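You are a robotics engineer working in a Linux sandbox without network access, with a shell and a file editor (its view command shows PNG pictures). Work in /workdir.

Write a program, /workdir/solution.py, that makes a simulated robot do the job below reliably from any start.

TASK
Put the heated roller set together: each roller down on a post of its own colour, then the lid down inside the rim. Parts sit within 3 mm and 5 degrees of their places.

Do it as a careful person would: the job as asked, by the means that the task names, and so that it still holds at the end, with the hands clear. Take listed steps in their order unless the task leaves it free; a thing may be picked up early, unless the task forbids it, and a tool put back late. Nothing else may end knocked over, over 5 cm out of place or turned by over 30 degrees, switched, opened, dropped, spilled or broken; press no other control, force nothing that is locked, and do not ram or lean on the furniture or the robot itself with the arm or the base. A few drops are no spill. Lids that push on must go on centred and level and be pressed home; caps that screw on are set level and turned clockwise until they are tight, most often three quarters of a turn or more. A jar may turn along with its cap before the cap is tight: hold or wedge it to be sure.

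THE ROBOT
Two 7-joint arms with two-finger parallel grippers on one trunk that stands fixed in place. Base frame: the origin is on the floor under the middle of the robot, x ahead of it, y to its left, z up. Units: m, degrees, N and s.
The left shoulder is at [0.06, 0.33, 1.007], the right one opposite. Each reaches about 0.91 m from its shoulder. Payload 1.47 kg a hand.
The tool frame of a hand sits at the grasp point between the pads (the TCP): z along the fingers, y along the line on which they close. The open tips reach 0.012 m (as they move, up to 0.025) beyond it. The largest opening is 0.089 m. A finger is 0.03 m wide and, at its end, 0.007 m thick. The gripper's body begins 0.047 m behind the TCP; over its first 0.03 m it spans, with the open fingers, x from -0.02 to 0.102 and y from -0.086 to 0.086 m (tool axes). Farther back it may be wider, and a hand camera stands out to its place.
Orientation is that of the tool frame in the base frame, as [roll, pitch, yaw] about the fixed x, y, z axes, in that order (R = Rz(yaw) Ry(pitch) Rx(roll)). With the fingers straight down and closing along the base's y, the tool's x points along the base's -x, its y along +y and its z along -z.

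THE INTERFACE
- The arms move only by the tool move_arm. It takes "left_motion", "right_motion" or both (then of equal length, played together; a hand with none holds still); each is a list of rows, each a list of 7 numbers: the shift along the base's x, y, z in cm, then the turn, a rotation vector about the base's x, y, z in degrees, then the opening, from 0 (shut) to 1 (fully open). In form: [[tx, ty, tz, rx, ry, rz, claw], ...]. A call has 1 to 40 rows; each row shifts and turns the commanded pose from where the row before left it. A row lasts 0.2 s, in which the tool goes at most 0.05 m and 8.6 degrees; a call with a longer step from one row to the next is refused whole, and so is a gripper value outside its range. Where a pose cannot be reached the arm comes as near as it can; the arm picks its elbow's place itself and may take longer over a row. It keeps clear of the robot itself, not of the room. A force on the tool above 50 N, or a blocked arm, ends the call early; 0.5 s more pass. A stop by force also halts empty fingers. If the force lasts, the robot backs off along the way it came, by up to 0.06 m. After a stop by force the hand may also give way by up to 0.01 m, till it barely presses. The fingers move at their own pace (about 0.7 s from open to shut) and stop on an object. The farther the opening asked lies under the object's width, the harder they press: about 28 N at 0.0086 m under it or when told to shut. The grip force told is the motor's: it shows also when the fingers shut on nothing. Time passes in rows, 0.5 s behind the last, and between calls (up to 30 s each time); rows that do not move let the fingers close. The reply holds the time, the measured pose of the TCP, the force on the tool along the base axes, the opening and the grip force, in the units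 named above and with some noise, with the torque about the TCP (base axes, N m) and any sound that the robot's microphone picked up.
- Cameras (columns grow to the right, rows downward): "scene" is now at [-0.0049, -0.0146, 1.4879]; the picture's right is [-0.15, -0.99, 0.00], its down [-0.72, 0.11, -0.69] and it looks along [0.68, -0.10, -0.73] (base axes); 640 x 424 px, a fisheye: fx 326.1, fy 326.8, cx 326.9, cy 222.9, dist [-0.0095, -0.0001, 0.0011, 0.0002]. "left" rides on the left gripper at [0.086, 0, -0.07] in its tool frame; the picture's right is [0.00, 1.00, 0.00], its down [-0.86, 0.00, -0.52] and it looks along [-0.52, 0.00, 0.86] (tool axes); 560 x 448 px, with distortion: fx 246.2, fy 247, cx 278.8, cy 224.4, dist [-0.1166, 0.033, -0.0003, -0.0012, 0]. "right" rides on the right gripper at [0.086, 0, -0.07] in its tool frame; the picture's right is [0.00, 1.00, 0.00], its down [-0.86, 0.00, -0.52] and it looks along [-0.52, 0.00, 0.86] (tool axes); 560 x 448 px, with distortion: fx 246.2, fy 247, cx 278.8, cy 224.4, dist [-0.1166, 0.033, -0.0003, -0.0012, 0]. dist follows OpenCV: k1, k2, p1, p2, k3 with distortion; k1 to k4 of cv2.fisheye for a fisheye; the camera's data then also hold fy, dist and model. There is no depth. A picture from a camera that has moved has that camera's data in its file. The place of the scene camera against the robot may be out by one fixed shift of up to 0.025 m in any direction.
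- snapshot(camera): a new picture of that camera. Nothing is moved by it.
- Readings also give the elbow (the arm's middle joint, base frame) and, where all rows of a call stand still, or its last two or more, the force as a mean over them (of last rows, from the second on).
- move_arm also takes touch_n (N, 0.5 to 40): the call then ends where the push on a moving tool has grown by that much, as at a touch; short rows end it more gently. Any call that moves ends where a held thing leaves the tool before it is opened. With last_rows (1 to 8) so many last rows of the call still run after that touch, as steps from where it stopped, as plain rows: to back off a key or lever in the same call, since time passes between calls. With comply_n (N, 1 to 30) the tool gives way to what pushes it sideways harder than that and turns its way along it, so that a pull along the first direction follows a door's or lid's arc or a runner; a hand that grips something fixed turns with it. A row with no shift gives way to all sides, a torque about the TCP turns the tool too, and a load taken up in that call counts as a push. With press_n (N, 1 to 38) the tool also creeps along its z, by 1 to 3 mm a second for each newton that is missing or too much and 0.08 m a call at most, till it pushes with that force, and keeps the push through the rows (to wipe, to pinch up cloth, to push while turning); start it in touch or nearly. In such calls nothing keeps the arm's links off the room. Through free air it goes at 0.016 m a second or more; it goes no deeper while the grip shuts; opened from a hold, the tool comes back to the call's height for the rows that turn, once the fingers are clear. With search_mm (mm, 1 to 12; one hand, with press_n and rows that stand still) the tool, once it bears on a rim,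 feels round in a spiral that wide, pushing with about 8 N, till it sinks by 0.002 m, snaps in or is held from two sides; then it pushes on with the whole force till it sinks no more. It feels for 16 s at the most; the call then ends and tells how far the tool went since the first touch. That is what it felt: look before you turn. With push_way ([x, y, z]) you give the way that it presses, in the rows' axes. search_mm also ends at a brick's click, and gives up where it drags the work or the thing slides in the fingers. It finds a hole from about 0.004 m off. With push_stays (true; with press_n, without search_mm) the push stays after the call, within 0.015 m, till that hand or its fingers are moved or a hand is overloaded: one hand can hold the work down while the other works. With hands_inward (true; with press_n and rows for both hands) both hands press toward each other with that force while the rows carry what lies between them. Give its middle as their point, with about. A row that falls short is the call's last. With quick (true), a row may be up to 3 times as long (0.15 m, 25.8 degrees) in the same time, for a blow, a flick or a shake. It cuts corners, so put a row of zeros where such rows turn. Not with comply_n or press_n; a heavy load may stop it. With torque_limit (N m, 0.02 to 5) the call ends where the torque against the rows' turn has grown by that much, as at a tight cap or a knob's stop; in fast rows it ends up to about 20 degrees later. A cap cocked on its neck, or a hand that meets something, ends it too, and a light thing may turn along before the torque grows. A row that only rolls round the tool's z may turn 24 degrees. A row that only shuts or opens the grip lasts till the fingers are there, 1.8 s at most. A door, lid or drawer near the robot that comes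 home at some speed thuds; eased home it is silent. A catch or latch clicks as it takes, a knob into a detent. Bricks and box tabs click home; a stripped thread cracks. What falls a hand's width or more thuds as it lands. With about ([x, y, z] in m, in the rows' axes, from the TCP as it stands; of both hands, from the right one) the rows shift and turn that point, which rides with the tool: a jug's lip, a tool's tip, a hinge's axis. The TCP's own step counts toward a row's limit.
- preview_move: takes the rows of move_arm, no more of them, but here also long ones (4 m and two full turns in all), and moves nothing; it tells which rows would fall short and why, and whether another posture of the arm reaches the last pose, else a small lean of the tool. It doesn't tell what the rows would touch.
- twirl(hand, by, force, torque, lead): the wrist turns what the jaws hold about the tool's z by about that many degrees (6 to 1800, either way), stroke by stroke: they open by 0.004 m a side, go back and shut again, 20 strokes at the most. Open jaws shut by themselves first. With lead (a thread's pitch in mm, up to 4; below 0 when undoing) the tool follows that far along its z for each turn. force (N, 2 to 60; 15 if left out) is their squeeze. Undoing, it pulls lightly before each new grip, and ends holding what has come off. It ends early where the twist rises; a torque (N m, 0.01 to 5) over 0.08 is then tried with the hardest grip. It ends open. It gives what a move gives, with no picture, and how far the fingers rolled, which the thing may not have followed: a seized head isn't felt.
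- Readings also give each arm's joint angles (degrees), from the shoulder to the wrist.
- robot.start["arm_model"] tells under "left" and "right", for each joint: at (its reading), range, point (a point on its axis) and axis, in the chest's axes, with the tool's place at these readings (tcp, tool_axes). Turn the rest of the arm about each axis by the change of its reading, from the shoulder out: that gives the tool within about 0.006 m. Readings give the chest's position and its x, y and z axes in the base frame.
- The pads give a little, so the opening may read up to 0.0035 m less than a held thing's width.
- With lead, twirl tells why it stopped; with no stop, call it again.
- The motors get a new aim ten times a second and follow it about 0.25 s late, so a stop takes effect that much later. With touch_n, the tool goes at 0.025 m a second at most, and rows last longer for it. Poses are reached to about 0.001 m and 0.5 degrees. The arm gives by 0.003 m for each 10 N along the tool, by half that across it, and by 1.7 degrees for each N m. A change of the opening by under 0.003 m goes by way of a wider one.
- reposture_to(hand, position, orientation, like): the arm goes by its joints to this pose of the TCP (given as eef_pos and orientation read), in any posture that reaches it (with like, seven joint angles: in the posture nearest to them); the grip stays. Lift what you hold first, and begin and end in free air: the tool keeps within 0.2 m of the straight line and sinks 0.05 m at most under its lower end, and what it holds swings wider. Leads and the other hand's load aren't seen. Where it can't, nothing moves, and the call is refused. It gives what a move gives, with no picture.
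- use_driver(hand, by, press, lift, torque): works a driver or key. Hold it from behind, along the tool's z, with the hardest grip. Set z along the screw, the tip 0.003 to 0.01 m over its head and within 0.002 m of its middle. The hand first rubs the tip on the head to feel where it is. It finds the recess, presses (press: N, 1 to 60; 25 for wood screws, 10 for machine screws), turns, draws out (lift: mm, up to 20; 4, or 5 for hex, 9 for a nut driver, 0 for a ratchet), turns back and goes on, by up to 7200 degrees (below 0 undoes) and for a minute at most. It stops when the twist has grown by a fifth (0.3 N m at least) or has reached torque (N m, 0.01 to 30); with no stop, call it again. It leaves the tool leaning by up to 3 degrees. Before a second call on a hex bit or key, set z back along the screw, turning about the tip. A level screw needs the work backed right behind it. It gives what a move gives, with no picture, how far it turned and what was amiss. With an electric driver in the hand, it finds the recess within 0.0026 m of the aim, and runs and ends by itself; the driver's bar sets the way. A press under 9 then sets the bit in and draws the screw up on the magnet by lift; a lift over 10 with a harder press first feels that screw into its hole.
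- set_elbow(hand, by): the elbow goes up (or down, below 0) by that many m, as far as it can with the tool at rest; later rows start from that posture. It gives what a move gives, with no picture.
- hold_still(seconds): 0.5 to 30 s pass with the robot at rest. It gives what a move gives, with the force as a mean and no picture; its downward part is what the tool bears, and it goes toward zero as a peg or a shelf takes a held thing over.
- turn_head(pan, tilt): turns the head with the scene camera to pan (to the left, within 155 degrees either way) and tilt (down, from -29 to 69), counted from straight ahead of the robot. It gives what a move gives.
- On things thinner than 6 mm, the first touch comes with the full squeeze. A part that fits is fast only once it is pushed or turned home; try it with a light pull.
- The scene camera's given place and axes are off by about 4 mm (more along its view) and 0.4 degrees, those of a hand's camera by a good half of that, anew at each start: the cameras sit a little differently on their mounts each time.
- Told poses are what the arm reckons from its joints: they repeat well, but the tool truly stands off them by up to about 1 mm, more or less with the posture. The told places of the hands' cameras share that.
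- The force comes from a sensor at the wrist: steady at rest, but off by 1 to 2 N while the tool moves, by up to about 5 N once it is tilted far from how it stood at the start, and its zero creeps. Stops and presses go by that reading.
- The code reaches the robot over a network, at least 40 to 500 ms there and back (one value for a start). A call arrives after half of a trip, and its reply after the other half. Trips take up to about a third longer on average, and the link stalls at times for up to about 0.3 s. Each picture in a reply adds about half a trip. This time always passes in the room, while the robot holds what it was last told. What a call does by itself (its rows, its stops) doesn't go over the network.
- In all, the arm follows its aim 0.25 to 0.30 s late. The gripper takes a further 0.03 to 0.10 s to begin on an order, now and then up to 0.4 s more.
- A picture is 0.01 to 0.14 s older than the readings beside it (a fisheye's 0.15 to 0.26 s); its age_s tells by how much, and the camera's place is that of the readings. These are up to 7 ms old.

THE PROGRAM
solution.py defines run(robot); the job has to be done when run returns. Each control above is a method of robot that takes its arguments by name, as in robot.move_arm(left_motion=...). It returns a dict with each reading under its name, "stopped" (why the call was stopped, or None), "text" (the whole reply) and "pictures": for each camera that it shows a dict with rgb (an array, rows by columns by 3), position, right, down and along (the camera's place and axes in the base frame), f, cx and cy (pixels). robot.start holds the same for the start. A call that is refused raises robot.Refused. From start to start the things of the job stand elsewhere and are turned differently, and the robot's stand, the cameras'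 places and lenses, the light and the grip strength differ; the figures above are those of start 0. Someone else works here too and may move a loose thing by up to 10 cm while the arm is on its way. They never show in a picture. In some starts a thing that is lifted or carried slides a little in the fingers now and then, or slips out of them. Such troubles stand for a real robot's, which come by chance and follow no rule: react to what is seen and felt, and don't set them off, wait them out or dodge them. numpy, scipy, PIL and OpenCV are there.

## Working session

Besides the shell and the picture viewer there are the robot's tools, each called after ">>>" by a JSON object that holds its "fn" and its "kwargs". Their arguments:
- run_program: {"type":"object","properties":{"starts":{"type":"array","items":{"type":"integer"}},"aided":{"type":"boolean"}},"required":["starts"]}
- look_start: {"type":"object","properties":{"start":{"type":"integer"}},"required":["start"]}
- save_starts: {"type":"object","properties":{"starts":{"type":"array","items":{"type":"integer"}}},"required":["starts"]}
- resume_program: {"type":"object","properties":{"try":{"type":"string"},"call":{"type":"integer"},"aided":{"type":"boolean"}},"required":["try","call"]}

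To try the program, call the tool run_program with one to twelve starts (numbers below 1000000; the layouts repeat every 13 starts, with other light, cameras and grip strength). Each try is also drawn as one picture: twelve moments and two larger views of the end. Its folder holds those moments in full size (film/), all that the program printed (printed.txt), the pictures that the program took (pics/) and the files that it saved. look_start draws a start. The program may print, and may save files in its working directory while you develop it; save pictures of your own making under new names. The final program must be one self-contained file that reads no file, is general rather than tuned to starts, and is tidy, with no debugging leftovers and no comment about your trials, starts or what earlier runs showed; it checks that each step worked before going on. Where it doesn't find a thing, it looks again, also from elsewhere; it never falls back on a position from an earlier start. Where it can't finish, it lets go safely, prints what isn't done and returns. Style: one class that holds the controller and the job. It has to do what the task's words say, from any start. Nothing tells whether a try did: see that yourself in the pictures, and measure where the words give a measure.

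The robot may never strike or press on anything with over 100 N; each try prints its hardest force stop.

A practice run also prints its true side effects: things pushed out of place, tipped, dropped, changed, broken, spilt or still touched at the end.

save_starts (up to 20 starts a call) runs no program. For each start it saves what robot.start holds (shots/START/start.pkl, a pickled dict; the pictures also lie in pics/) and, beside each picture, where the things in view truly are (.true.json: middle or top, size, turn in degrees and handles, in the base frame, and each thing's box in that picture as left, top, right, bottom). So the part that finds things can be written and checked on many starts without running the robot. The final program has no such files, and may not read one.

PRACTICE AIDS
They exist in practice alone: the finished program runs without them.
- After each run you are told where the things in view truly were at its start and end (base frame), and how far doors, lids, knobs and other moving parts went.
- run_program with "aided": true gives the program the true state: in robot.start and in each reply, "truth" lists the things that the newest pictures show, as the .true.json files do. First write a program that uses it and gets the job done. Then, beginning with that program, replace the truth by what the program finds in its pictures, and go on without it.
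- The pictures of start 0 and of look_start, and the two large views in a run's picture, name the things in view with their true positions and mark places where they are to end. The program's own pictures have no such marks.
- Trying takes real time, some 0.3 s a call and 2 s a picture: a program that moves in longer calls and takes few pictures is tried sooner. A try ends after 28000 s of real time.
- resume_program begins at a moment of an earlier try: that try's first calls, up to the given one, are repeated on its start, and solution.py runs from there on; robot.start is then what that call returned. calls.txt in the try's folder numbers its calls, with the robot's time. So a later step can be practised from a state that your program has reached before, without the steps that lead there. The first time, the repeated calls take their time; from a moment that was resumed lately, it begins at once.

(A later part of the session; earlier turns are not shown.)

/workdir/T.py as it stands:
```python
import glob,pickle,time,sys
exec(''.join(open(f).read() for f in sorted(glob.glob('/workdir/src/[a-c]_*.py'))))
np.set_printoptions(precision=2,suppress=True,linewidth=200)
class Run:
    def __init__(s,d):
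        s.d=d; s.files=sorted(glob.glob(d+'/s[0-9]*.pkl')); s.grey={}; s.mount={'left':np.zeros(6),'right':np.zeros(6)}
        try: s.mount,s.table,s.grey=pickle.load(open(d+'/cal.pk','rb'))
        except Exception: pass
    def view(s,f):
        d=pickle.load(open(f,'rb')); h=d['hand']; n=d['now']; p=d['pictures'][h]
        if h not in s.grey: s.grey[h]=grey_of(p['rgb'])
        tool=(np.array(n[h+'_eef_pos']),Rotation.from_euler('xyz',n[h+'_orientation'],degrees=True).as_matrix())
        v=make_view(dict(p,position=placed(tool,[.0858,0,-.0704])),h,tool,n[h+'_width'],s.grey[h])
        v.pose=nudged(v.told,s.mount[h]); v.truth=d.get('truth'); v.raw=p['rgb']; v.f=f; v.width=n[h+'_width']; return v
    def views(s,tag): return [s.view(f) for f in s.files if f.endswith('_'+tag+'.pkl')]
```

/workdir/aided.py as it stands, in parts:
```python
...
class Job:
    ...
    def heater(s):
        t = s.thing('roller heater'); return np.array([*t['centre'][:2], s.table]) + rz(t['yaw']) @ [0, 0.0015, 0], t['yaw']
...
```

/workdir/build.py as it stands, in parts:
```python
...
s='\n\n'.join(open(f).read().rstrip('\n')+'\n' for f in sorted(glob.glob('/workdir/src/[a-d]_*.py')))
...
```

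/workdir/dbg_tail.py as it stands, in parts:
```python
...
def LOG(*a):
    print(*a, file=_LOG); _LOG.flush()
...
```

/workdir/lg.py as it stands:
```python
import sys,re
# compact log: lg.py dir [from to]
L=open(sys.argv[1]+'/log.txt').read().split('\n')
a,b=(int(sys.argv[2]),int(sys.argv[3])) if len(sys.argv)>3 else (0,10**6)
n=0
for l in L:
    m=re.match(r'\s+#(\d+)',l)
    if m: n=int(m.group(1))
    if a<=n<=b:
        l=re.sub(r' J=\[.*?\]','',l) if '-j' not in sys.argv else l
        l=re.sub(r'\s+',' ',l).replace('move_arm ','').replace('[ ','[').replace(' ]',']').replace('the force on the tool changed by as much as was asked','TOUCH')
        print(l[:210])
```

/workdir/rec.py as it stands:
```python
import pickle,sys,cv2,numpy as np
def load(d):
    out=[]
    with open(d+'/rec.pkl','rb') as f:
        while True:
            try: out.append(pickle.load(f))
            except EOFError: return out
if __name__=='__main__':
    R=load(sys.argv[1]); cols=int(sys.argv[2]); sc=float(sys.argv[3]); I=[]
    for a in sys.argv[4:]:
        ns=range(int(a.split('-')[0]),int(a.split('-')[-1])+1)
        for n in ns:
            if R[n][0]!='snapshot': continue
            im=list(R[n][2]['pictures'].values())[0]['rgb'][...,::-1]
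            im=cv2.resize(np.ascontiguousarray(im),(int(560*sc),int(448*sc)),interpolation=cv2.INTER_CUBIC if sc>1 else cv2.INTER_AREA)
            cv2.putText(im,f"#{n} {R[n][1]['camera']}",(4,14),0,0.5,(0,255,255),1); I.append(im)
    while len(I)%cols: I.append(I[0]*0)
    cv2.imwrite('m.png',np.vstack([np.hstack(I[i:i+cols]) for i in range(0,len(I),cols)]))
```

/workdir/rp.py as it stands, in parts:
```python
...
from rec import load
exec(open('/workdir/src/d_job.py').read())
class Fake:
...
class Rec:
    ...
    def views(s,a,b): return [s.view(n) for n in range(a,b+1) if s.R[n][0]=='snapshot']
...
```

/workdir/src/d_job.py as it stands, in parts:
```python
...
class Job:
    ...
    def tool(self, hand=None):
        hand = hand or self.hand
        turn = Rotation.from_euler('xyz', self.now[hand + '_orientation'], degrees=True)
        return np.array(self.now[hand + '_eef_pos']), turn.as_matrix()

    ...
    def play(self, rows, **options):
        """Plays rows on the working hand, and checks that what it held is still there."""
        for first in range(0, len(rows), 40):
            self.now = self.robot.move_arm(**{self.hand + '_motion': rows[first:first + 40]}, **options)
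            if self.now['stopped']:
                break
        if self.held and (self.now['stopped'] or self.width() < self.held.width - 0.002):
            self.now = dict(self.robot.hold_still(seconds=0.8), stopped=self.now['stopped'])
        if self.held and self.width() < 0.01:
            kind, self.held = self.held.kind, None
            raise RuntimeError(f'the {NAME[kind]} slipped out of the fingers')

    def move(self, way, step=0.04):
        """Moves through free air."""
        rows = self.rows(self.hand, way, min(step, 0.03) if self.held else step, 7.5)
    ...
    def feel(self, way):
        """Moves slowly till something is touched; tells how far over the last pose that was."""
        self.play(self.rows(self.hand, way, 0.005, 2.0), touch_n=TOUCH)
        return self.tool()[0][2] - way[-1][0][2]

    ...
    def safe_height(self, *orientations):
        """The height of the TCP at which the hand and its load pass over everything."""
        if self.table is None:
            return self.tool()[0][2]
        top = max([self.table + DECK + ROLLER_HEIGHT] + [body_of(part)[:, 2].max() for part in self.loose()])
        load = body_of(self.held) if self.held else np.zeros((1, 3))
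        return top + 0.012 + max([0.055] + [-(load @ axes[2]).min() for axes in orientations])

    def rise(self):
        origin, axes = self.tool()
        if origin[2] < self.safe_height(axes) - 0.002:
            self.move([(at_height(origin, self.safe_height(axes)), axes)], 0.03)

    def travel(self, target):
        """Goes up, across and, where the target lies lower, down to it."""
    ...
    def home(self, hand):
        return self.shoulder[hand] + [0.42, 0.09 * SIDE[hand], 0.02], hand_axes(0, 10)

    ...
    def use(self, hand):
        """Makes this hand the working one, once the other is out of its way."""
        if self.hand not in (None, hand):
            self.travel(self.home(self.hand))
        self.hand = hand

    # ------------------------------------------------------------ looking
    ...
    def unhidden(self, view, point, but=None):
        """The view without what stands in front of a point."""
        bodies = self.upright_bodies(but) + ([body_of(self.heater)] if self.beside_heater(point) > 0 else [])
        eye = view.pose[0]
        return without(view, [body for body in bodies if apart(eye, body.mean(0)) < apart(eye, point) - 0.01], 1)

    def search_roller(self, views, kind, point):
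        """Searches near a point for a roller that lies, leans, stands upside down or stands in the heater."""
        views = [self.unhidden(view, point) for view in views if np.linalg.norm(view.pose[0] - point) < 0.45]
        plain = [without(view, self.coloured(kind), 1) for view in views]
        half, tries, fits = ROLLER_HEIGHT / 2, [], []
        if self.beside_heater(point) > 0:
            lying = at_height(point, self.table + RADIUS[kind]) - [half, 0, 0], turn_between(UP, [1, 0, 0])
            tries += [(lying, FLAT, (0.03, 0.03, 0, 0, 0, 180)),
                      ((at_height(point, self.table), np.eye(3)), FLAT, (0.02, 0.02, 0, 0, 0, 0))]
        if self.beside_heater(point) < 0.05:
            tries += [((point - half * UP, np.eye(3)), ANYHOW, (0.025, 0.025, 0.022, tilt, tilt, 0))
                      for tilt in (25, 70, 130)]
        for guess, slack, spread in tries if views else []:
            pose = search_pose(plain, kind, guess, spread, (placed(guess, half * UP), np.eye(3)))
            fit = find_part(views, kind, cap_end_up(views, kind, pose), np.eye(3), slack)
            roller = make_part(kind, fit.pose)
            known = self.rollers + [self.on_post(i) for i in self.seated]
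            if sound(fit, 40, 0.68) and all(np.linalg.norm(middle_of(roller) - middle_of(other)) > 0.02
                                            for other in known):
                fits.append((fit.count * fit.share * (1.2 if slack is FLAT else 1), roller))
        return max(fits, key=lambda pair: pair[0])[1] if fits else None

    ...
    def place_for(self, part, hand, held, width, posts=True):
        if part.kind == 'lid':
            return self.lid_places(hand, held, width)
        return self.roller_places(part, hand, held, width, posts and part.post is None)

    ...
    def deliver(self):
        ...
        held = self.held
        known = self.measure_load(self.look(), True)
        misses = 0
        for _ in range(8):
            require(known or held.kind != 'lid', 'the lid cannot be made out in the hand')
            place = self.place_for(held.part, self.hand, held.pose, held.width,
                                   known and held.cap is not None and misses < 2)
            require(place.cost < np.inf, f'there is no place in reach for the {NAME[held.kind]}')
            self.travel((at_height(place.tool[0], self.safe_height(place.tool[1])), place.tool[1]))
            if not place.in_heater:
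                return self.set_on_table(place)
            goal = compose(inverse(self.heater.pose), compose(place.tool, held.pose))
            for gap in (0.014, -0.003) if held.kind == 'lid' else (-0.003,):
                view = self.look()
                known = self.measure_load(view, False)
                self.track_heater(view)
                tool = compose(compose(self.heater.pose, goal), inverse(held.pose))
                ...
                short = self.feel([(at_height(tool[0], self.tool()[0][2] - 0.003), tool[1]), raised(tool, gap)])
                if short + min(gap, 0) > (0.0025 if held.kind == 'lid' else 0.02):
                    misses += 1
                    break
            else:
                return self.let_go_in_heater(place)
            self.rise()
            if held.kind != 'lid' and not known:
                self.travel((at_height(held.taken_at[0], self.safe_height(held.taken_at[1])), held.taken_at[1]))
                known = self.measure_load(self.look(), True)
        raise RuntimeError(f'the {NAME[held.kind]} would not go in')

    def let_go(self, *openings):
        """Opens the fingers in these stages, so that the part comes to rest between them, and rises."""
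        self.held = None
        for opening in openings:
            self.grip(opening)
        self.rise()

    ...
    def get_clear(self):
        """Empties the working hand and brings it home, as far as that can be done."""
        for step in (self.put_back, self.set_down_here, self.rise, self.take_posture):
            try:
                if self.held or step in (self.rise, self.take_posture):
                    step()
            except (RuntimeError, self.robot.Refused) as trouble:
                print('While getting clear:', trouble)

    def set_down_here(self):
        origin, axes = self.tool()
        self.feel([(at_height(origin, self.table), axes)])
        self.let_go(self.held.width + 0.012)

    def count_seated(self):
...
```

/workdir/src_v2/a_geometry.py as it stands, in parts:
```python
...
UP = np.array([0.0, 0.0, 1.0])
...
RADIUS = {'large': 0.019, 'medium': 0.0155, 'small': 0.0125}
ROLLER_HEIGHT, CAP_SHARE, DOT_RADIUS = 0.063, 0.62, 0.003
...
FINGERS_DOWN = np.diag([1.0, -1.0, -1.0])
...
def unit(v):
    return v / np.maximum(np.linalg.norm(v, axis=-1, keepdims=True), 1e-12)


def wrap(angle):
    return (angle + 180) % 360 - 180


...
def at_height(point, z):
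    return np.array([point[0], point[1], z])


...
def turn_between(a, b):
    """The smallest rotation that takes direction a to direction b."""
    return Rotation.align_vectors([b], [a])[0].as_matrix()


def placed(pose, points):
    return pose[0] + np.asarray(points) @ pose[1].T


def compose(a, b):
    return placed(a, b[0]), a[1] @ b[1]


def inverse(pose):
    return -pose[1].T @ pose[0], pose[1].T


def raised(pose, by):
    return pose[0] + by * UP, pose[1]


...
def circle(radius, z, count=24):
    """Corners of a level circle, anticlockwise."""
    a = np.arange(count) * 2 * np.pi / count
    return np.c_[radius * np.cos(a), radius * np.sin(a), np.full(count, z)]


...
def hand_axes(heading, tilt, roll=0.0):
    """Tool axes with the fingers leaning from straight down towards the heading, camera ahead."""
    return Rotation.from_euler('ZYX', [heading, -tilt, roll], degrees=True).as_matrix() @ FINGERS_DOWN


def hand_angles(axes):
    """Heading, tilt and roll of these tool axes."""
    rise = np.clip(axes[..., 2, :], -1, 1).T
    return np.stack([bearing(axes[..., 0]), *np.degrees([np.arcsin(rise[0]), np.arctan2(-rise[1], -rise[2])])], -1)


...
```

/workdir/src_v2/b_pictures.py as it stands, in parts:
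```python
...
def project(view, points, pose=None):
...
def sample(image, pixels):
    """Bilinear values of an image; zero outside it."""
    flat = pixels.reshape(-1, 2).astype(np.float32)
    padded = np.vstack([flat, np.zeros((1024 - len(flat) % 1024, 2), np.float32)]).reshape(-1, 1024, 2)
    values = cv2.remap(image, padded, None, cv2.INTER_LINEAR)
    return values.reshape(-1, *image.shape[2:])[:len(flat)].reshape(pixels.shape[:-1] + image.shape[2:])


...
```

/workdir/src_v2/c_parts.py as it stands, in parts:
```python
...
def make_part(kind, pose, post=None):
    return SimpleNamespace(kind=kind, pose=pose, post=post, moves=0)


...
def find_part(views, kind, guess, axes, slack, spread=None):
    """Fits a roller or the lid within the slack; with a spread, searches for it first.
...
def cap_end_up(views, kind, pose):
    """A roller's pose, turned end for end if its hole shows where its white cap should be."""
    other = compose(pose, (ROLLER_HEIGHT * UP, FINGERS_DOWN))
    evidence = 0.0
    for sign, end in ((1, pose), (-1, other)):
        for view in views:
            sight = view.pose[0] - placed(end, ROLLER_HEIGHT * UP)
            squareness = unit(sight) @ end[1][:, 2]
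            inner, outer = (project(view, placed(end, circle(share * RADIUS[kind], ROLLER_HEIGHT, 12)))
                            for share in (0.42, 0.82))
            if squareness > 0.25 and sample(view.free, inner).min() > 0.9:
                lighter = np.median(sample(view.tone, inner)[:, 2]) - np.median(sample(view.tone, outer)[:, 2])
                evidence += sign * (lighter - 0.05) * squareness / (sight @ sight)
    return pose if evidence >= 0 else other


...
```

>>> {"fn": "run_program", "kwargs": {"starts": [7,10,11], "aided": true}}

```text
start 7: the program ran to its end; ended at 992 s after 469 calls; force stops 0; side effects: none; picture: runs/012_start7/film.png
truly, at the start (base frame, m): roller heater middle [0.728, -0.312, 0.785], turned 1.0 degrees; large roller middle [0.534, -0.243, 0.771], turned 29.0 degrees; large roller middle [0.661, -0.054, 0.771], turned -132.0 degrees; medium roller middle [0.741, -0.13, 0.771], turned 21.0 degrees; medium roller middle [0.532, 0.004, 0.771], turned -152.0 degrees; medium roller middle [0.64, 0.013, 0.771], turned -77.0 degrees; medium roller middle [0.566, -0.135, 0.771], turned -114.0 degrees; small roller middle [0.728, -0.192, 0.771], turned 88.0 degrees; small roller middle [0.704, 0.114, 0.771], turned -66.0 degrees; heater lid middle [0.701, -0.547, 0.789], turned 156.0 degrees
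truly, at the end (base frame, m): roller heater middle [0.728, -0.312, 0.785], turned 1.0 degrees; large roller middle [0.645, -0.34, 0.813], turned -15.0 degrees; large roller middle [0.643, -0.284, 0.813], turned -112.0 degrees; medium roller middle [0.756, -0.281, 0.813], turned 4.0 degrees; medium roller middle [0.701, -0.338, 0.813], turned -165.0 degrees; medium roller middle [0.757, -0.337, 0.813], turned -107.0 degrees; medium roller middle [0.7, -0.283, 0.813], turned -121.0 degrees; small roller middle [0.812, -0.28, 0.813], turned -133.0 degrees; small roller middle [0.813, -0.335, 0.813], turned -104.0 degrees; heater lid middle [0.728, -0.309, 0.831], turned -179.0 degrees
Looking again, because dropped on purpose
Looking again, because dropped on purpose
Looking again, because dropped on purpose
Looking again, because a roller is not where it was
Looking again, because the arm fell short
The set is put together.

start 10: the program ran to its end; ended at 710 s after 358 calls; force stops 0; side effects: none; picture: runs/012_start10/film.png
truly, at the start (base frame, m): roller heater middle [0.712, -0.32, 0.785], turned 176.0 degrees; large roller middle [0.714, 0.082, 0.771], turned -164.0 degrees; large roller middle [0.619, -0.129, 0.771], turned -70.0 degrees; medium roller middle [0.826, -0.11, 0.771], turned 81.0 degrees; medium roller middle [0.723, -0.084, 0.771], turned -40.0 degrees; medium roller middle [0.543, -0.099, 0.771], turned -85.0 degrees; medium roller middle [0.897, 0.124, 0.771], turned 27.0 degrees; small roller middle [0.62, -0.024, 0.771], turned 146.0 degrees; small roller middle [0.533, 0.045, 0.771], turned -86.0 degrees; heater lid middle [0.636, -0.58, 0.789], turned 105.0 degrees
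truly, at the end (base frame, m): roller heater middle [0.712, -0.32, 0.785], turned 176.0 degrees; large roller middle [0.797, -0.3, 0.813], turned 89.0 degrees; large roller middle [0.795, -0.356, 0.813], turned -93.0 degrees; medium roller middle [0.742, -0.297, 0.813], turned 8.0 degrees; medium roller middle [0.683, -0.348, 0.813], turned -30.0 degrees; medium roller middle [0.739, -0.352, 0.813], turned -23.0 degrees; medium roller middle [0.687, -0.293, 0.813], turned -18.0 degrees; small roller middle [0.631, -0.289, 0.813], turned 123.0 degrees; small roller middle [0.627, -0.344, 0.813], turned -123.0 degrees; heater lid middle [0.713, -0.323, 0.831], turned 176.0 degrees
Looking again, because dropped on purpose
Looking again, because dropped on purpose
Looking again, because dropped on purpose
The set is put together.

start 11: the program ran to its end; ended at 986 s after 436 calls; force stops 0; side effects: none; picture: runs/012_start11/film.png
truly, at the start (base frame, m): roller heater middle [0.732, -0.15, 0.785], turned -90.0 degrees; large roller middle [0.696, 0.077, 0.771], turned -178.0 degrees; large roller middle [0.694, 0.015, 0.771], turned -34.0 degrees; medium roller middle [0.886, -0.086, 0.771], turned -152.0 degrees; medium roller middle [0.624, -0.109, 0.771], turned 32.0 degrees; medium roller middle [0.837, 0.026, 0.771], turned -72.0 degrees; medium roller middle [0.634, 0.105, 0.771], turned 30.0 degrees; small roller middle [0.605, 0.019, 0.771], turned 148.0 degrees; small roller middle [0.599, -0.191, 0.771], turned -82.0 degrees; heater lid middle [0.706, -0.435, 0.789], turned -101.0 degrees
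truly, at the end (base frame, m): roller heater middle [0.732, -0.15, 0.785], turned -90.0 degrees; large roller middle [0.707, -0.066, 0.813], turned 40.0 degrees; large roller middle [0.763, -0.066, 0.813], turned -164.0 degrees; medium roller middle [0.707, -0.178, 0.813], turned -172.0 degrees; medium roller middle [0.763, -0.178, 0.813], turned 15.0 degrees; medium roller middle [0.708, -0.122, 0.813], turned -56.0 degrees; medium roller middle [0.764, -0.122, 0.813], turned -40.0 degrees; small roller middle [0.707, -0.234, 0.813], turned -179.0 degrees; small roller middle [0.763, -0.234, 0.813], turned -90.0 degrees; heater lid middle [0.735, -0.149, 0.831], turned -90.0 degrees
Looking again, because the large roller slipped out of the fingers
Looking again, because dropped on purpose
Looking again, because dropped on purpose
Looking again, because dropped on purpose
Looking again, because the large roller slipped out of the fingers
Looking again, because the large roller slipped out of the fingers
The set is put together.
```

```bash
cd /workdir && grep "^plan\|RAISED\|DROP" runs/012_start7/log.txt | grep -v "None$" | sed 's/  */ /g' | cut -c1-230 | head -48; grep -n "RAISED" runs/012_start7/log.txt | head
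```

```text
plan [2.7s] large [ 0.5333 -0.2429 0.741 ] ax[0. 0. 1.] yaw0.0 right cost=0.0 grasp=[ 0.5333 -0.2429 0.797 ] [ 7.5 25. -0. ] open=0.062 post=0 place=[ 0.6444 -0.3404 0.8392] [ 0. 25. -0.]
DROP large at [0.0102 0.058 0. ] seated []
plan [0.3s] large [ 0.9122 -0.2324 0.7602] ax[0.074 0.997 0. ] yaw89.1 right cost=28.4 grasp=[ 0.9074 -0.2005 0.7674] [-4.2 45. 0. ] open=0.087 post=None place=[0.5952 0.0781 0.7695] [105. 20. -0.]
plan [1.4s] large [ 0.6607 -0.0541 0.741 ] ax[0. 0. 1.] yaw0.0 right cost=0.8 grasp=[ 0.6607 -0.0541 0.797 ] [60. 25. -0.] open=0.062 post=0 place=[ 0.6444 -0.3404 0.8392] [ 0. 25. -0.]
DROP large at [-0.1019 -0.0219 0. ] seated []
plan [3.0s] large [ 0.6891 -0.3074 0.8018] ax[-0.993 -0.117 -0.014] yaw-88.5 right cost=31.9 grasp=[ 0.6585 -0.318 0.8107] [96.7 0. -0.8] open=0.087 post=None place=[ 0.5394 -0.627 0.7664] [60. 20. -0.]
plan [8.0s] medium [0.6407 0.012 0.741 ] ax[0. 0. 1.] yaw0.0 right cost=0.9 grasp=[0.6407 0.012 0.797 ] [30. 25. -0.] open=0.055 post=4 place=[ 0.7565 -0.3377 0.8394] [ 0. 25. -0.]
plan [4.9s] medium [0.5323 0.0041 0.741 ] ax[0. 0. 1.] yaw0.0 right cost=0.5 grasp=[0.5323 0.0041 0.797 ] [37.5 25. -0. ] open=0.055 post=2 place=[ 0.7009 -0.3391 0.8388] [ 0. 25. -0.]
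DROP medium at [ 0.0823 -0.0457 -0. ] seated [4]
plan [2.0s] medium [ 0.8136 -0.334 0.7831] ax[-0.006 -0. 1. ] yaw0.8 right cost=1.9 grasp=[ 0.8132 -0.334 0.8391] [-26.2 25.3 0.2] open=0.055 post=2 place=[ 0.7007 -0.3391 0.8392] [ 0. 25. -0.]
plan [3.4s] medium [ 0.7414 -0.1293 0.741 ] ax[0. 0. 1.] yaw0.0 right cost=0.9 grasp=[ 0.7414 -0.1293 0.797 ] [15. 25. -0.] open=0.055 post=5 place=[ 0.7553 -0.2813 0.8385] [ 0. 25. -0.]
plan [2.0s] medium [ 0.5642 -0.1354 0.741 ] ax[0. 0. 1.] yaw0.0 right cost=1.0 grasp=[ 0.5642 -0.1354 0.797 ] [ 7.5 25. -0. ] open=0.055 post=3 place=[ 0.6992 -0.283 0.8385] [ 0. 25. -0.]
plan [1.4s] small [0.7048 0.1132 0.741 ] ax[0. 0. 1.] yaw0.0 right cost=1.5 grasp=[0.7048 0.1132 0.797 ] [37.5 30. -0. ] open=0.049 post=6 place=[ 0.8125 -0.3363 0.8386] [ 0. 30. -0.]
plan [8.8s] large [0.6275 0.0866 0.7597] ax[-0.968 -0.252 0. ] yaw-168.8 right cost=11.8 grasp=[0.5783 0.0738 0.7687] [14.6 55. 0. ] open=0.062 post=None place=[ 0.5443 -0.0096 0.7919] [ 90. -35. 0.]
plan [0.8s] large [ 0.5454 -0.0184 0.741 ] ax[ 0. -0. 1.] yaw-90.2 right cost=0.0 grasp=[ 0.5454 -0.0184 0.797 ] [35.3 25. -0. ] open=0.062 post=0 place=[ 0.6444 -0.34 0.8388] [ 0. 25. -0.]
plan [5.3s] small [ 0.5917 -0.17 0.7529] ax[0.004 1. 0. ] yaw88.3 right cost=13.2 grasp=[ 0.5919 -0.1121 0.7718] [ 89.8 -30. 0. ] open=0.049 post=None place=[ 0.5261 -0.1735 0.799 ] [15. 60. -0.]
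plan [1.1s] small [ 0.5457 -0.1672 0.741 ] ax[ 0. -0. 1.] yaw15.2 right cost=1.4 grasp=[ 0.5457 -0.1672 0.797 ] [21.4 25. 0. ] open=0.049 post=7 place=[ 0.8113 -0.28 0.8385] [ 7.5 25. 0. ]
plan [2.0s] large [ 0.6868 -0.0527 0.7598] ax[ 0.991 -0.137 0. ] yaw-33.8 right cost=22.5 grasp=[ 0.7177 -0.0598 0.7665] [82.1 22.5 -0. ] open=0.087 post=None place=[ 0.6676 -0.0418 0.7668] [-45. 20. 0.]
plan [4.3s] large [ 0.645 -0.0653 0.7595] ax[ 0.709 0.705 -0. ] yaw-134.9 left cost=15.9 grasp=[ 0.6824 -0.0218 0.7766] [ 36.3 -28.9 -17.2] open=0.062 post=None place=[ 0.6053 -0.0578 0.7982] [-37.5 60. -0. ]
plan [1.2s] large [ 0.6193 -0.0686 0.741 ] ax[-0. -0. 1.] yaw-22.2 right cost=3.4 grasp=[ 0.6193 -0.0686 0.797 ] [28.2 15. -0. ] open=0.062 post=1 place=[ 0.6433 -0.2841 0.8392] [45. 15. -0.]
pick RAISED RuntimeError('a roller is not where it was')
plan [1.5s] large [ 0.6188 -0.0682 0.8039] ax[ 0. -0. -1.] yaw-1.1 right cost=23.3 grasp=[ 0.6152 -0.0701 0.7687] [28.1 55. -0. ] open=0.062 post=None place=[ 0.5421 -0.0965 0.7698] [ 52.5 -35. -0. ]
plan [3.8s] large [ 0.5644 -0.0688 0.7596] ax[-0.607 -0.794 -0. ] yaw48.0 left cost=11.8 grasp=[ 0.5319 -0.1112 0.7708] [-127.4 -30. 0. ] open=0.062 post=None place=[ 0.5855 -0.1117 0.7945] [-37.5 60. 0. ]
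plan [1.6s] large [ 0.5943 -0.1182 0.741 ] ax[ 0. -0. 1.] yaw-37.5 right cost=3.4 grasp=[ 0.5943 -0.1182 0.797 ] [22.5 15. 0. ] open=0.062 post=1 place=[ 0.6433 -0.2843 0.8392] [45. 15. 0.]
plan [0.1s] lid [ 0.7001 -0.5481 0.7409] ax[0. 0. 1.] yaw-24.4 right cost=0.1 grasp=[ 0.7001 -0.5481 0.8504] [-24.4 20. -0. ] open=0.046 post=None place=[ 0.7293 -0.31 0.8924] [ 1.3 19.8 0. ]
642:pick RAISED RuntimeError('a roller is not where it was')
```

```bash
cd /workdir && cat > t16.py <<'E'
from rp import *
r=Rec(sys.argv[1]); j=r.j
for a,b,l in r.stocks: print(a,b,l[:60])
E
python t16.py runs/012_start7; grep -n "fell short" runs/012_start7/*.txt | head; grep -n "^plan.*large \[ 0.645" -B42 runs/012_start7/log.txt | grep -v "^[0-9]*-    find" | sed 's/  */ /g; s/J=.*//' | cut -c1-170 | tail -32
```

```text
2 19 take_stock [6.4s] True table=0.7410448365134252 seated=[] he
28 45 take_stock [10.2s] True table=0.7410448365134252 seated=[] h
28 78 take_stock [9.6s] True table=0.7410448365134252 seated=[] he
88 105 take_stock [13.4s] True table=0.7410448365134252 seated=[] h
88 138 take_stock [13.5s] True table=0.7410448365134252 seated=[] h
162 179 take_stock [20.4s] True table=0.7410448365134252 seated=[4] 
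162 330 take_stock [9.3s] True table=0.7410448365134252 seated=[0, 2
364 381 take_stock [9.9s] True table=0.7410448365134252 seated=[0, 2
364 413 take_stock [9.1s] True table=0.7410448365134252 seated=[0, 2
runs/012_start7/printed.txt:5:Looking again, because the arm fell short
576- #310 t=675.1 hold_still right rows=0 -> [ 0.6675 -0.0427 0.7655] [-45.1 20. 0.4] w=0.0626 F=[-0.2, -1.1, -0.2] 
577-feel [0.0s] short=6.1mm
578- #311 t=676.5 move_arm right rows=3 -> [ 0.6675 -0.0427 0.7655] [-45.1 20. 0.4] w=0.0683 F=[-0.2, -1.1, -0.5] 
579- #312 t=677.9 move_arm right rows=3 -> [ 0.6675 -0.0427 0.7655] [-45.1 20. 0.4] w=0.0823 F=[0.1, -1.0, -0.4] 
580- #313 t=679.7 move_arm right rows=6 -> [ 0.6673 -0.0417 0.9129] [-45. 19.9 0.2] w=0.0823 F=[-0.1, -0.9, -0.5] 
581-set_on_table [0.1s] None
582-deliver [0.2s] None
583- #314 t=682.7 move_arm right rows=12 -> [ 0.5997 -0.4506 1.0404] [ 0. 24.9 -0. ] w=0.0886 F=[0.0, -0.9, -0.6] 
584- #315 snap 95 right
585- #316 t=685.8 move_arm right rows=12 -> [ 0.6005 -0.119 1.0207] [80. 25. -0.2] w=0.0886 F=[-0.2, -1.1, -1.5] 
586- #317 snap 96 right
587- #318 t=689.6 move_arm right rows=16 -> [ 0.5796 -0.0994 0.9818] [-30.4 14.9 0.2] w=0.0886 F=[-0.4, -0.7, -0.9] 
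588- #319 snap 97 right
589- #320 t=692.3 move_arm right rows=9 -> [ 0.6998 -0.1204 0.9608] [20.3 45.2 -0.4] w=0.0886 F=[0.1, -1.0, -0.7] 
590- #321 snap 98 right
591- #322 t=695.3 move_arm right rows=11 -> [ 0.4796 -0.4205 1.0271] [ 0. 10.2 0.1] w=0.0886 F=[0.0, -0.9, -0.9] 
592- #323 t=697.4 move_arm left rows=7 -> [0.6001 0.22 1.0414] [ 0.2 25. -0.2] w=0.0889 F=[-0.3, 0.3, 0.0] 
593- #324 snap 99 left
594- #325 t=700.5 move_arm left rows=12 -> [0.6193 0.0806 1.0001] [-75.4 25. 0.3] w=0.0889 F=[-0.1, -0.1, 0.3] 
595- #326 snap 100 left
596- #327 t=704.4 move_arm left rows=16 -> [0.5593 0.0208 0.9808] [35.3 15.1 -0. ] w=0.0889 F=[-0.6, 0.1, -0.2] 
597- #328 snap 101 left
598- #329 t=707.1 move_arm left rows=10 -> [ 0.6804 -0.02 0.961 ] [-25.1 44.8 -0.2] w=0.0889 F=[-0.4, 0.1, 0.4] 
599- #330 snap 102 left
604-take_stock [9.3s] True table=0.7410448365134252 seated=[0, 2, 3, 4, 5, 6, 7] heater=[ 0.7279 -0.3101 0.7411] ax[ 0.001 -0.001 1. ] yaw1.3 lid=[ 0.7 -0.5477 0.7411] ax
605- large [ 0.645 -0.0653 0.7595] ax[ 0.709 0.705 -0. ] yaw-134.9
606-plan [0.0s] None
607-plan [0.0s] None
608-plan [0.0s] None
609-plan [0.0s] None
610- #331 preview 'every row is in reach'
611:plan [4.3s] large [ 0.645 -0.0653 0.7595] ax[ 0.709 0.705 -0. ] yaw-134.9 left cost=15.9 grasp=[ 0.6824 -0.0218 0.7766] [ 36.3 -28.9 -17.2] open=0.062 post=None place
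```

```bash
cd /workdir && cat > t16.py <<'E'
from rp import *
r=Rec('runs/012_start7'); j=r.j
V=r.views(314,330)
pose=(np.array([0.645,-0.0653,0.7595]),turn_between(UP,unit(np.array([0.709,0.705,0]))))
other = compose(pose, (ROLLER_HEIGHT * UP, FINGERS_DOWN)); kind='large'
tiles=[]
for view in V:
    for sign, end in ((1, pose), (-1, other)):
        sight = view.pose[0] - placed(end, ROLLER_HEIGHT * UP)
        sq = unit(sight) @ end[1][:, 2]
        inner, outer = (project(view, placed(end, circle(share * RADIUS[kind], ROLLER_HEIGHT, 12))) for share in (0.42, 0.82))
        if sq>0.1:
            print(view.n,sign,round(sq,2),sample(view.free, inner).min(),np.median(sample(view.tone, inner),0),np.median(sample(view.tone, outer),0),round(np.linalg.norm(sight),2))
    c=project(view,placed(pose,ROLLER_HEIGHT/2*UP)).astype(int)
    im=cv2.getRectSubPix(view.raw,(100,100),(float(c[0]),float(c[1])))
    tiles.append(cv2.resize(im,None,fx=3,fy=3,interpolation=cv2.INTER_CUBIC))
cv2.imwrite('m.png',np.vstack([np.hstack(tiles[:4]),np.hstack(tiles[4:8])])[...,::-1])
E
python t16.py; tail -22 runs/012_start7/log.txt | sed 's/  */ /g' | cut -c1-200
```

```text
315 -1 0.5 1.0 [ 0.08 -0.02  0.44] [0.42 0.12 0.08] 0.54
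319 -1 0.17 1.0 [0.15 0.01 0.35] [0.4  0.1  0.08] 0.32
324 1 0.31 1.0 [ 0.74  0.19 -1.05] [ 0.53  0.13 -0.45] 0.45
 #460 t=980.8 move_arm right rows=13 touch -> [ 0.7281 -0.3102 0.9049] [ 1.5 19.8 -0.3] w=0.0178 F=[-0.5, -0.8, -1.5] J=[-33, 36, 43, 94, -36, 42, 22] 
feel [0.0s] short=0.4mm
 #461 snap 144 right
 find_part lid n=1 count=46 share=1.00 [ 0.7272 -0.3113 0.7965] ax[0.008 0.006 1. ] yaw1.3
measure_load [0.0s] True clear=False held=[-0.0376 0.0006 0.1017] ax[ 0.346 -0.001 -0.938] yaw0.1 cap=None
 find_heater n=1 count=140 share=1.00 [ 0.7278 -0.3101 0.7404] ax[0.004 0. 1. ] yaw1.4
track_heater [0.0s] [ 0.7278 -0.3101 0.7404] ax[0.004 0. 1. ] yaw1.4
 #462 t=982.7 move_arm right rows=4 touch -> [ 0.7284 -0.3088 0.8917] [ 1.4 20.2 0.1] w=0.0178 F=[-1.5, -1.3, 3.1] J=[-32, 37, 42, 95, -37, 40, 23] stopped in row 4 (right hand): the force on the tool
 #463 t=984.0 hold_still right rows=0 -> [ 0.7284 -0.3088 0.8917] [ 1.4 20.2 0.1] w=0.0178 F=[-1.6, -0.6, 1.5] J=[-32, 37, 42, 95, -37, 40, 23] 
feel [0.0s] short=3.9mm
 #464 t=985.8 move_arm right rows=3 -> [ 0.7284 -0.3089 0.8916] [ 1.4 20.2 0.1] w=0.0374 F=[-0.6, -0.7, 0.2] J=[-32, 37, 42, 95, -37, 40, 23] 
 #465 t=986.8 move_arm right rows=2 -> [ 0.7285 -0.3093 0.9125] [ 1.4 20.2 0.1] w=0.0374 F=[-0.5, -0.8, 0.4] J=[-33, 36, 43, 94, -35, 42, 21] 
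 #466 t=988.4 move_arm right rows=3 -> [ 0.7286 -0.309 0.913 ] [ 1.4 20.2 0.1] w=0.0889 F=[-0.7, -0.8, 0.2] J=[-33, 36, 43, 94, -35, 42, 21] 
 #467 snap 145 right
 find_heater n=1 count=236 share=0.99 [ 0.7278 -0.3103 0.7407] ax[0.005 0. 1. ] yaw1.3
track_heater [0.0s] [ 0.7278 -0.3103 0.7407] ax[0.005 0. 1. ] yaw1.3
 find_part lid n=1 count=48 share=1.00 [ 0.7283 -0.3099 0.7833] ax[-0. 0.003 1. ] yaw1.3
let_go_in_heater [0.1s] seated=[0, 1, 2, 3, 4, 5, 6, 7] lid_on=True lid=[ 0.7283 -0.3099 0.7833] ax[-0. 0.003 1. ] yaw1.3
deliver [0.3s] None
 #468 t=989.7 move_arm right rows=3 -> [ 0.7284 -0.3088 0.949 ] [ 1.4 20.2 0.1] w=0.0889 F=[-0.7, -0.9, 0.2] J=[-34, 33, 45, 91, -32, 46, 19] 
 #469 t=992.1 reposture_to right rows=0 -> [ 0.4798 -0.4205 1.0267] [-0.2 9.9 -0.2] w=0.0889 F=[-0.5, -0.9, 0.0] J=[19, -20, -28, 127, -9, 61, -5] 
END True [0, 1, 2, 3, 4, 5, 6, 7] time 992.1
```

View /workdir/m.png

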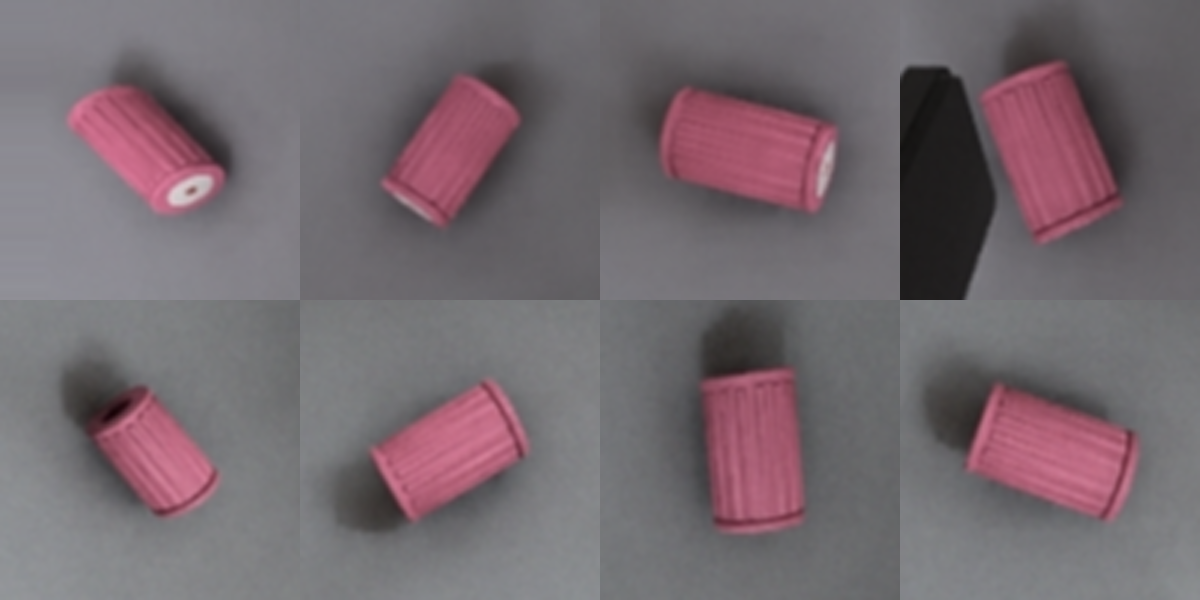

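```bash
cd /workdir && grep -n "reposture" runs/012_start7/log.txt | cut -c1-60; python lg.py runs/012_start7 436 456 -j | cut -c1-190
```

```text
1:  #1 t=3.7 reposture_to right rows=0  -> [ 0.4803 -0.42   
2:  #2 t=7.3 reposture_to left rows=0  -> [0.4797 0.4204 1.0
44:  #28 t=59.5 reposture_to right rows=0  -> [ 0.4802 -0.42
150:  #88 t=191.4 reposture_to right rows=0  -> [ 0.4807 -0.
289:  #162 t=368.2 reposture_to right rows=0  -> [ 0.4796 -0
644:  #351 t=762.3 reposture_to right rows=0  -> [ 0.4795 -0
657:  #364 t=785.3 reposture_to left rows=0  -> [0.4799 0.41
839:  #469 t=992.1 reposture_to right rows=0  -> [ 0.4798 -0
 #436 snap 135 right
 find_held_roller large n=1 count=48 share=0.91 [0.5947 -0.1188 0.8577] ax[-0.003 -0.003 1.] yaw0.1
measure_load [0.1s] True clear=True held=[-0.0137 0.0007 0.0534] ax[0.254 0. -0.967] yaw23.1 cap=[282.4894 326.8631]
 #437 t=945.8 right rows=7 -> [0.6429 -0.285 0.9128] [52.3 14.9 0.1] w=0.0367 F=[-0.8, -1.2, -0.7] J=[-54, 36, 65, 105, -27, 51, -33] 
 #438 snap 136 right
measure_load [0.0s] True clear=False held=[-0.0137 0.0007 0.0534] ax[0.254 0. -0.967] yaw23.1 cap=[282.4894 326.8631]
 find_heater n=1 count=168 share=0.91 [0.7287 -0.3099 0.7413] ax[0.002 -0.001 1.] yaw1.3
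track_heater [0.1s] [0.7287 -0.3099 0.7413] ax[0.002 -0.001 1.] yaw1.3
 #439 t=950.1 right rows=16 touch -> [0.6433 -0.2834 0.8386] [52.8 14.4 0.] w=0.0367 F=[-0.6, -1.3, -0.1] J=[-48, 41, 57, 108, -33, 42, -31] stopped in row 16 (right hand): TOUCH; the comman
 #440 t=951.4 hold_still right rows=0 -> [0.6433 -0.2834 0.8386] [52.8 14.4 0.] w=0.0367 F=[-0.5, -1.2, -0.2] J=[-48, 41, 57, 108, -33, 42, -31] 
feel [0.0s] short=2.9mm
 #441 t=952.8 right rows=3 -> [0.6433 -0.2833 0.8386] [52.8 14.4 0.] w=0.0420 F=[-0.7, -0.9, 0.1] J=[-48, 41, 57, 108, -33, 42, -31] 
 #442 t=954.2 right rows=4 -> [0.643 -0.2831 0.9134] [52.8 14.4 0.] w=0.0420 F=[-0.6, -1.3, -0.5] J=[-52, 35, 64, 104, -26, 51, -34] 
 #443 t=955.8 right rows=3 -> [0.6432 -0.2831 0.9126] [52.8 14.4 0.] w=0.0889 F=[-0.9, -0.9, -0.3] J=[-52, 35, 63, 104, -26, 51, -34] 
 #444 snap 137 right
let_go_in_heater [0.2s] seated=[0, 1, 2, 3, 4, 5, 6, 7] lid_on=False lid=[0.7001 -0.5481 0.7409] ax[0. 0. 1.] yaw-24.4
deliver [0.5s] None
 #445 t=959.7 right rows=16 -> [0.6911 -0.2502 0.934] [-58.6 20.3 0.1] w=0.0889 F=[-0.8, -1.0, -0.2] J=[-8, 32, 29, 85, -38, 66, 91] 
 #446 snap 138 right
 #447 t=962.4 right rows=10 -> [0.6589 -0.3126 0.9324] [2. 34.6 -0.4] w=0.0889 F=[-0.7, -0.8, 0.1] J=[-41, 14, 41, 124, -33, 12, 25] 
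 #448 snap 139 right
 #449 t=965.1 right rows=10 -> [0.6956 -0.3719 0.9335] [61.5 20. 0.4] w=0.0889 F=[-0.6, -0.7, -0.1] J=[-54, 48, 64, 85, -27, 62, -53] 
 #450 snap 140 right
 find_heater n=1 count=233 share=0.99 [0.7288 -0.31 0.7409] ax[0.004 -0. 1.] yaw1.3
track_heater [0.1s] [0.7288 -0.31 0.7409] ax[0.004 -0. 1.] yaw1.3
 #451 preview 'every row is in reach'
plan [0.1s] lid [0.7001 -0.5481 0.7409] ax[0. 0. 1.] yaw-24.4 right cost=0.1 grasp=[0.7001 -0.5481 0.8504] [-24.4 20. -0.] open=0.046 post=None place=[0.7293 -0.31 0.8924] [1.3 19.8 0.]
 #452 t=969.1 right rows=14 -> [0.701 -0.548 0.9012] [-24.4 20.1 -0.1] w=0.0458 F=[-0.8, -1.1, 0.2] J=[-47, 36, 35, 92, -33, 41, 26] 
 #453 snap 141 right
 find_part lid n=1 count=47 share=1.00 [0.7005 -0.5474 0.7413] ax[0. 0. 1.] yaw-24.4
 #454 t=972.0 right rows=11 touch -> [0.7003 -0.5475 0.85] [-24.4 20.1 -0.1] w=0.0458 F=[-0.8, -0.9, -0.2] J=[-44, 39, 32, 94, -36, 35, 29] 
feel [0.0s] short=-0.8mm
 #455 t=973.4 right rows=3 -> [0.7004 -0.5475 0.8497] [-24.4 20.2 -0.1] w=0.0178 F=[-0.6, -1.0, 0.2] J=[-44, 39, 31, 94, -36, 35, 29] 
 #456 t=975.0 right rows=5 -> [0.7 -0.5475 0.9667] [-24.4 20. -0.1] w=0.0178 F=[-0.3, -1.3, -1.7] J=[-48, 32, 38, 87, -29, 49, 23] 
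pick [0.1s] True part=[0.7005 -0.5474 0.7413] ax[0. 0. 1.] yaw-24.4 held=[-0.0374 -0.0003 0.1018] ax[0.345 0.002 -0.938] yaw0.0
```

```bash
cd /workdir && python lg.py runs/012_start7 350 366 -j | cut -c1-220
```

```text
 #350 t=760.8 right rows=2 -> [0.619 -0.0685 0.9131] [27.9 14.9 0.1] w=0.0623 F=[-0.3, -0.6, -0.7] J=[20, 21, 6, 103, -2, 41, -2] 
 #351 t=762.3 reposture_to right rows=0 -> [0.4795 -0.4209 1.0271] [-0.2 10.2 0.3] w=0.0623 F=[-0.8, -1.2, -1.1] J=[18, -20, -28, 127, -8, 60, -5] 
 #352 t=763.9 right rows=5 -> [0.6004 -0.449 1.0411] [0.3 24.8 -0.3] w=0.0886 F=[-0.2, -0.8, -0.4] J=[20, -3, -34, 117, 6, 42, -17] 
 #353 snap 107 right
 #354 t=767.0 right rows=12 -> [0.6009 -0.1201 1.0217] [79.9 24.9 0.3] w=0.0886 F=[-0.4, -1.1, -0.9] J=[30, 13, -19, 98, 31, 64, -80] 
 #355 snap 108 right
 #356 t=770.9 right rows=16 -> [0.5791 -0.1011 0.981] [-30.1 14.9 -0.2] w=0.0886 F=[-0.5, -1.0, -0.2] J=[56, 14, -30, 102, -6, 58, 60] 
 #357 snap 109 right
 #358 t=773.3 right rows=9 -> [0.7003 -0.1198 0.9604] [20.2 45.1 -0.2] w=0.0886 F=[-0.6, -1.2, -0.2] J=[16, 20, 3, 115, 7, 1, -9] 
 #359 snap 110 right
 #360 t=776.2 right rows=11 -> [0.4798 -0.4204 1.0274] [0.1 10.3 -0.1] w=0.0886 F=[-0.1, -1.3, -0.3] J=[2, -18, -13, 127, -2, 60, -10] 
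 #361 t=778.4 left rows=7 -> [0.6004 0.2192 1.0411] [0. 25. -0.2] w=0.0889 F=[-0.2, 0.3, -0.2] J=[53, 40, -74, 74, -135, -68, 164] 
 #362 snap 111 left
 #363 t=781.1 left rows=12 -> [0.6166 0.0991 1.0073] [-65.3 25. 0.4] w=0.0889 F=[0.0, 0.2, 0.4] J=[23, 60, -48, 26, -117, -89, 120] 
 #364 t=785.3 reposture_to left rows=0 -> [0.4799 0.4195 1.0273] [-0.1 10.2 -0.1] w=0.0889 F=[-0.1, 0.3, -0.3] J=[19, -20, -28, 127, -9, 60, -5] 
 #365 t=788.1 left rows=7 -> [0.6004 0.2212 1.041] [0.3 24.7 0.] w=0.0889 F=[-0.3, 0.3, -0.3] J=[26, -3, -13, 117, -9, 42, 19] 
 #366 snap 112 left
```

```bash
cd /workdir && cat > ed.py <<'E'
class Ed:
    def __init__(s,p): s.p='/workdir/src/'+p; s.s=open(s.p).read()
    def __call__(s,a,b,cnt=1):
        assert s.s.count(a)==cnt,(a,s.s.count(a))
        s.s=s.s.replace(a,b); open(s.p,'w').write(s.s)
E
python - <<'E'
from ed import Ed
rep=Ed('d_job.py')
rep("""        views = [self.unhidden(view, point) for view in views if np.linalg.norm(view.pose[0] - point) < 0.45]
        plain =""","""        all_views = [self.unhidden(view, point) for view in views]
        views = [view for view in all_views if np.linalg.norm(view.pose[0] - point) < 0.45]
        plain =""")
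rep("""            fit = find_part(views, kind, cap_end_up(views, kind, pose), np.eye(3), slack)
            roller = make_part(kind, fit.pose)
""","""            fit = find_part(views, kind, cap_end_up(all_views, kind, pose), np.eye(3), slack)
            roller = make_part(kind, cap_end_up(all_views, kind, fit.pose))
""")
rep("""    def rise(self):
        origin, axes = self.tool()
        if origin[2] < self.safe_height(axes) - 0.002:
            self.move([(at_height(origin, self.safe_height(axes)), axes)], 0.03)
""","""    def rise(self, more=0.0):
        origin, axes = self.tool()
        if self.table is not None and origin[2] < self.safe_height(axes) + more - 0.002:
            self.move([(at_height(origin, self.safe_height(axes) + more), axes)], 0.03)
""")
rep("""        \"\"\"Makes this hand the working one, once the other is out of its way.\"\"\"
        if self.hand not in (None, hand):
            self.travel(self.home(self.hand))
        self.hand = hand
""","""        \"\"\"Makes this hand the working one, with its wrist unwound and the other hand out of its way.\"\"\"
        if self.hand not in (None, hand):
            self.travel(self.home(self.hand))
        self.hand = hand
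        if abs(self.now[hand + '_joint angles'][4]) > 80:
            self.get_clear()
""")
rep("""        for step in (self.put_back, self.set_down_here, self.rise, self.take_posture):
            try:
                if self.held or step in (self.rise, self.take_posture):
                    step()
            except (RuntimeError, self.robot.Refused) as trouble:
                print('While getting clear:', trouble)

    def set_down_here(self):
        origin, axes = self.tool()
        self.feel([(at_height(origin, self.table), axes)])
        self.let_go(self.held.width + 0.012)
""","""        for step in (self.put_back, self.set_down_here, lambda: self.rise(0.06), self.take_posture):
            try:
                step()
            except (RuntimeError, self.robot.Refused) as trouble:
                print('While getting clear:', trouble)
""")
rep("""        held = self.held
        self.travel((at_height(held.taken_at[0], self.safe_height(held.taken_at[1])), held.taken_at[1]))
        self.feel([raised(held.taken_at, -0.004)])
        self.let_go(held.width + 0.012)
""","""        if self.held:
            self.travel(self.above(self.held.taken_at))
            self.feel([raised(self.held.taken_at, -0.004)])
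            self.let_go(self.held.width + 0.012)

    def set_down_here(self):
        \"\"\"Lowers whatever is held till it rests on something, and lets it go.\"\"\"
        if self.held:
            origin, axes = self.tool()
            self.feel([(at_height(origin, self.table), axes)])
            self.let_go(self.held.width + 0.012)
""")
rep("self.travel((at_height(held.taken_at[0], self.safe_height(held.taken_at[1])), held.taken_at[1]))","self.travel(self.above(held.taken_at))")
rep("self.travel((at_height(place.tool[0], self.safe_height(place.tool[1])), place.tool[1]))","self.travel(self.above(place.tool))")
rep("""    def rise(self, more""","""    def above(self, tool):
        return at_height(tool[0], self.safe_height(tool[1])), tool[1]

    def rise(self, more""")
rep=Ed('c_parts.py')
rep("if squareness > 0.25 and","if squareness > 0.15 and")
E
cat > hook_lid.py <<'E'
def HOOK(job):
    rng = np.random.default_rng(int(abs(job.now['left_eef_pos'][0]) * 1e5) + SALT)
    orig = job.deliver
    state = {'n': 0}
    def deliver():
        held = job.held
        if held.kind == 'lid' and state['n'] < 3:
            state['n'] += 1
            place = job.place_for(held.part, job.hand, held.pose, held.width)
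            if state['n'] == 1: state['from'] = job.tool()
            a, b = state['from'], job.above(place.tool)
            f = rng.uniform(0.5, 0.97)
            ha, hb = hand_angles(a[1]), hand_angles(b[1])
            def at(f): return at_height(a[0] + f * (b[0] - a[0]), b[0][2]), hand_axes(hb[0] + (1 - f) * wrap(ha[0] - hb[0] + 90) % 180 * 0 + (1 - f) * ((ha[0] - hb[0] + 90) % 180 - 90), hb[1], hb[2])
            job.travel(at(f - 0.1))
            LOG('DROP lid at', placed(inverse(job.heater.pose), at(f)[0]))
            job.held = None; job.opening[job.hand] = 0.04
            job.move([at(f + 0.05)], 0.02)
            raise RuntimeError('dropped on purpose')
        return orig()
    job.deliver = deliver
SALT = 1
E
sed -i 's/ + (1 - f) \* wrap(ha\[0\] - hb\[0\] + 90) % 180 \* 0//' hook_lid.py; python build.py --debug hook_lid.py
```

```text
1549 lines
```

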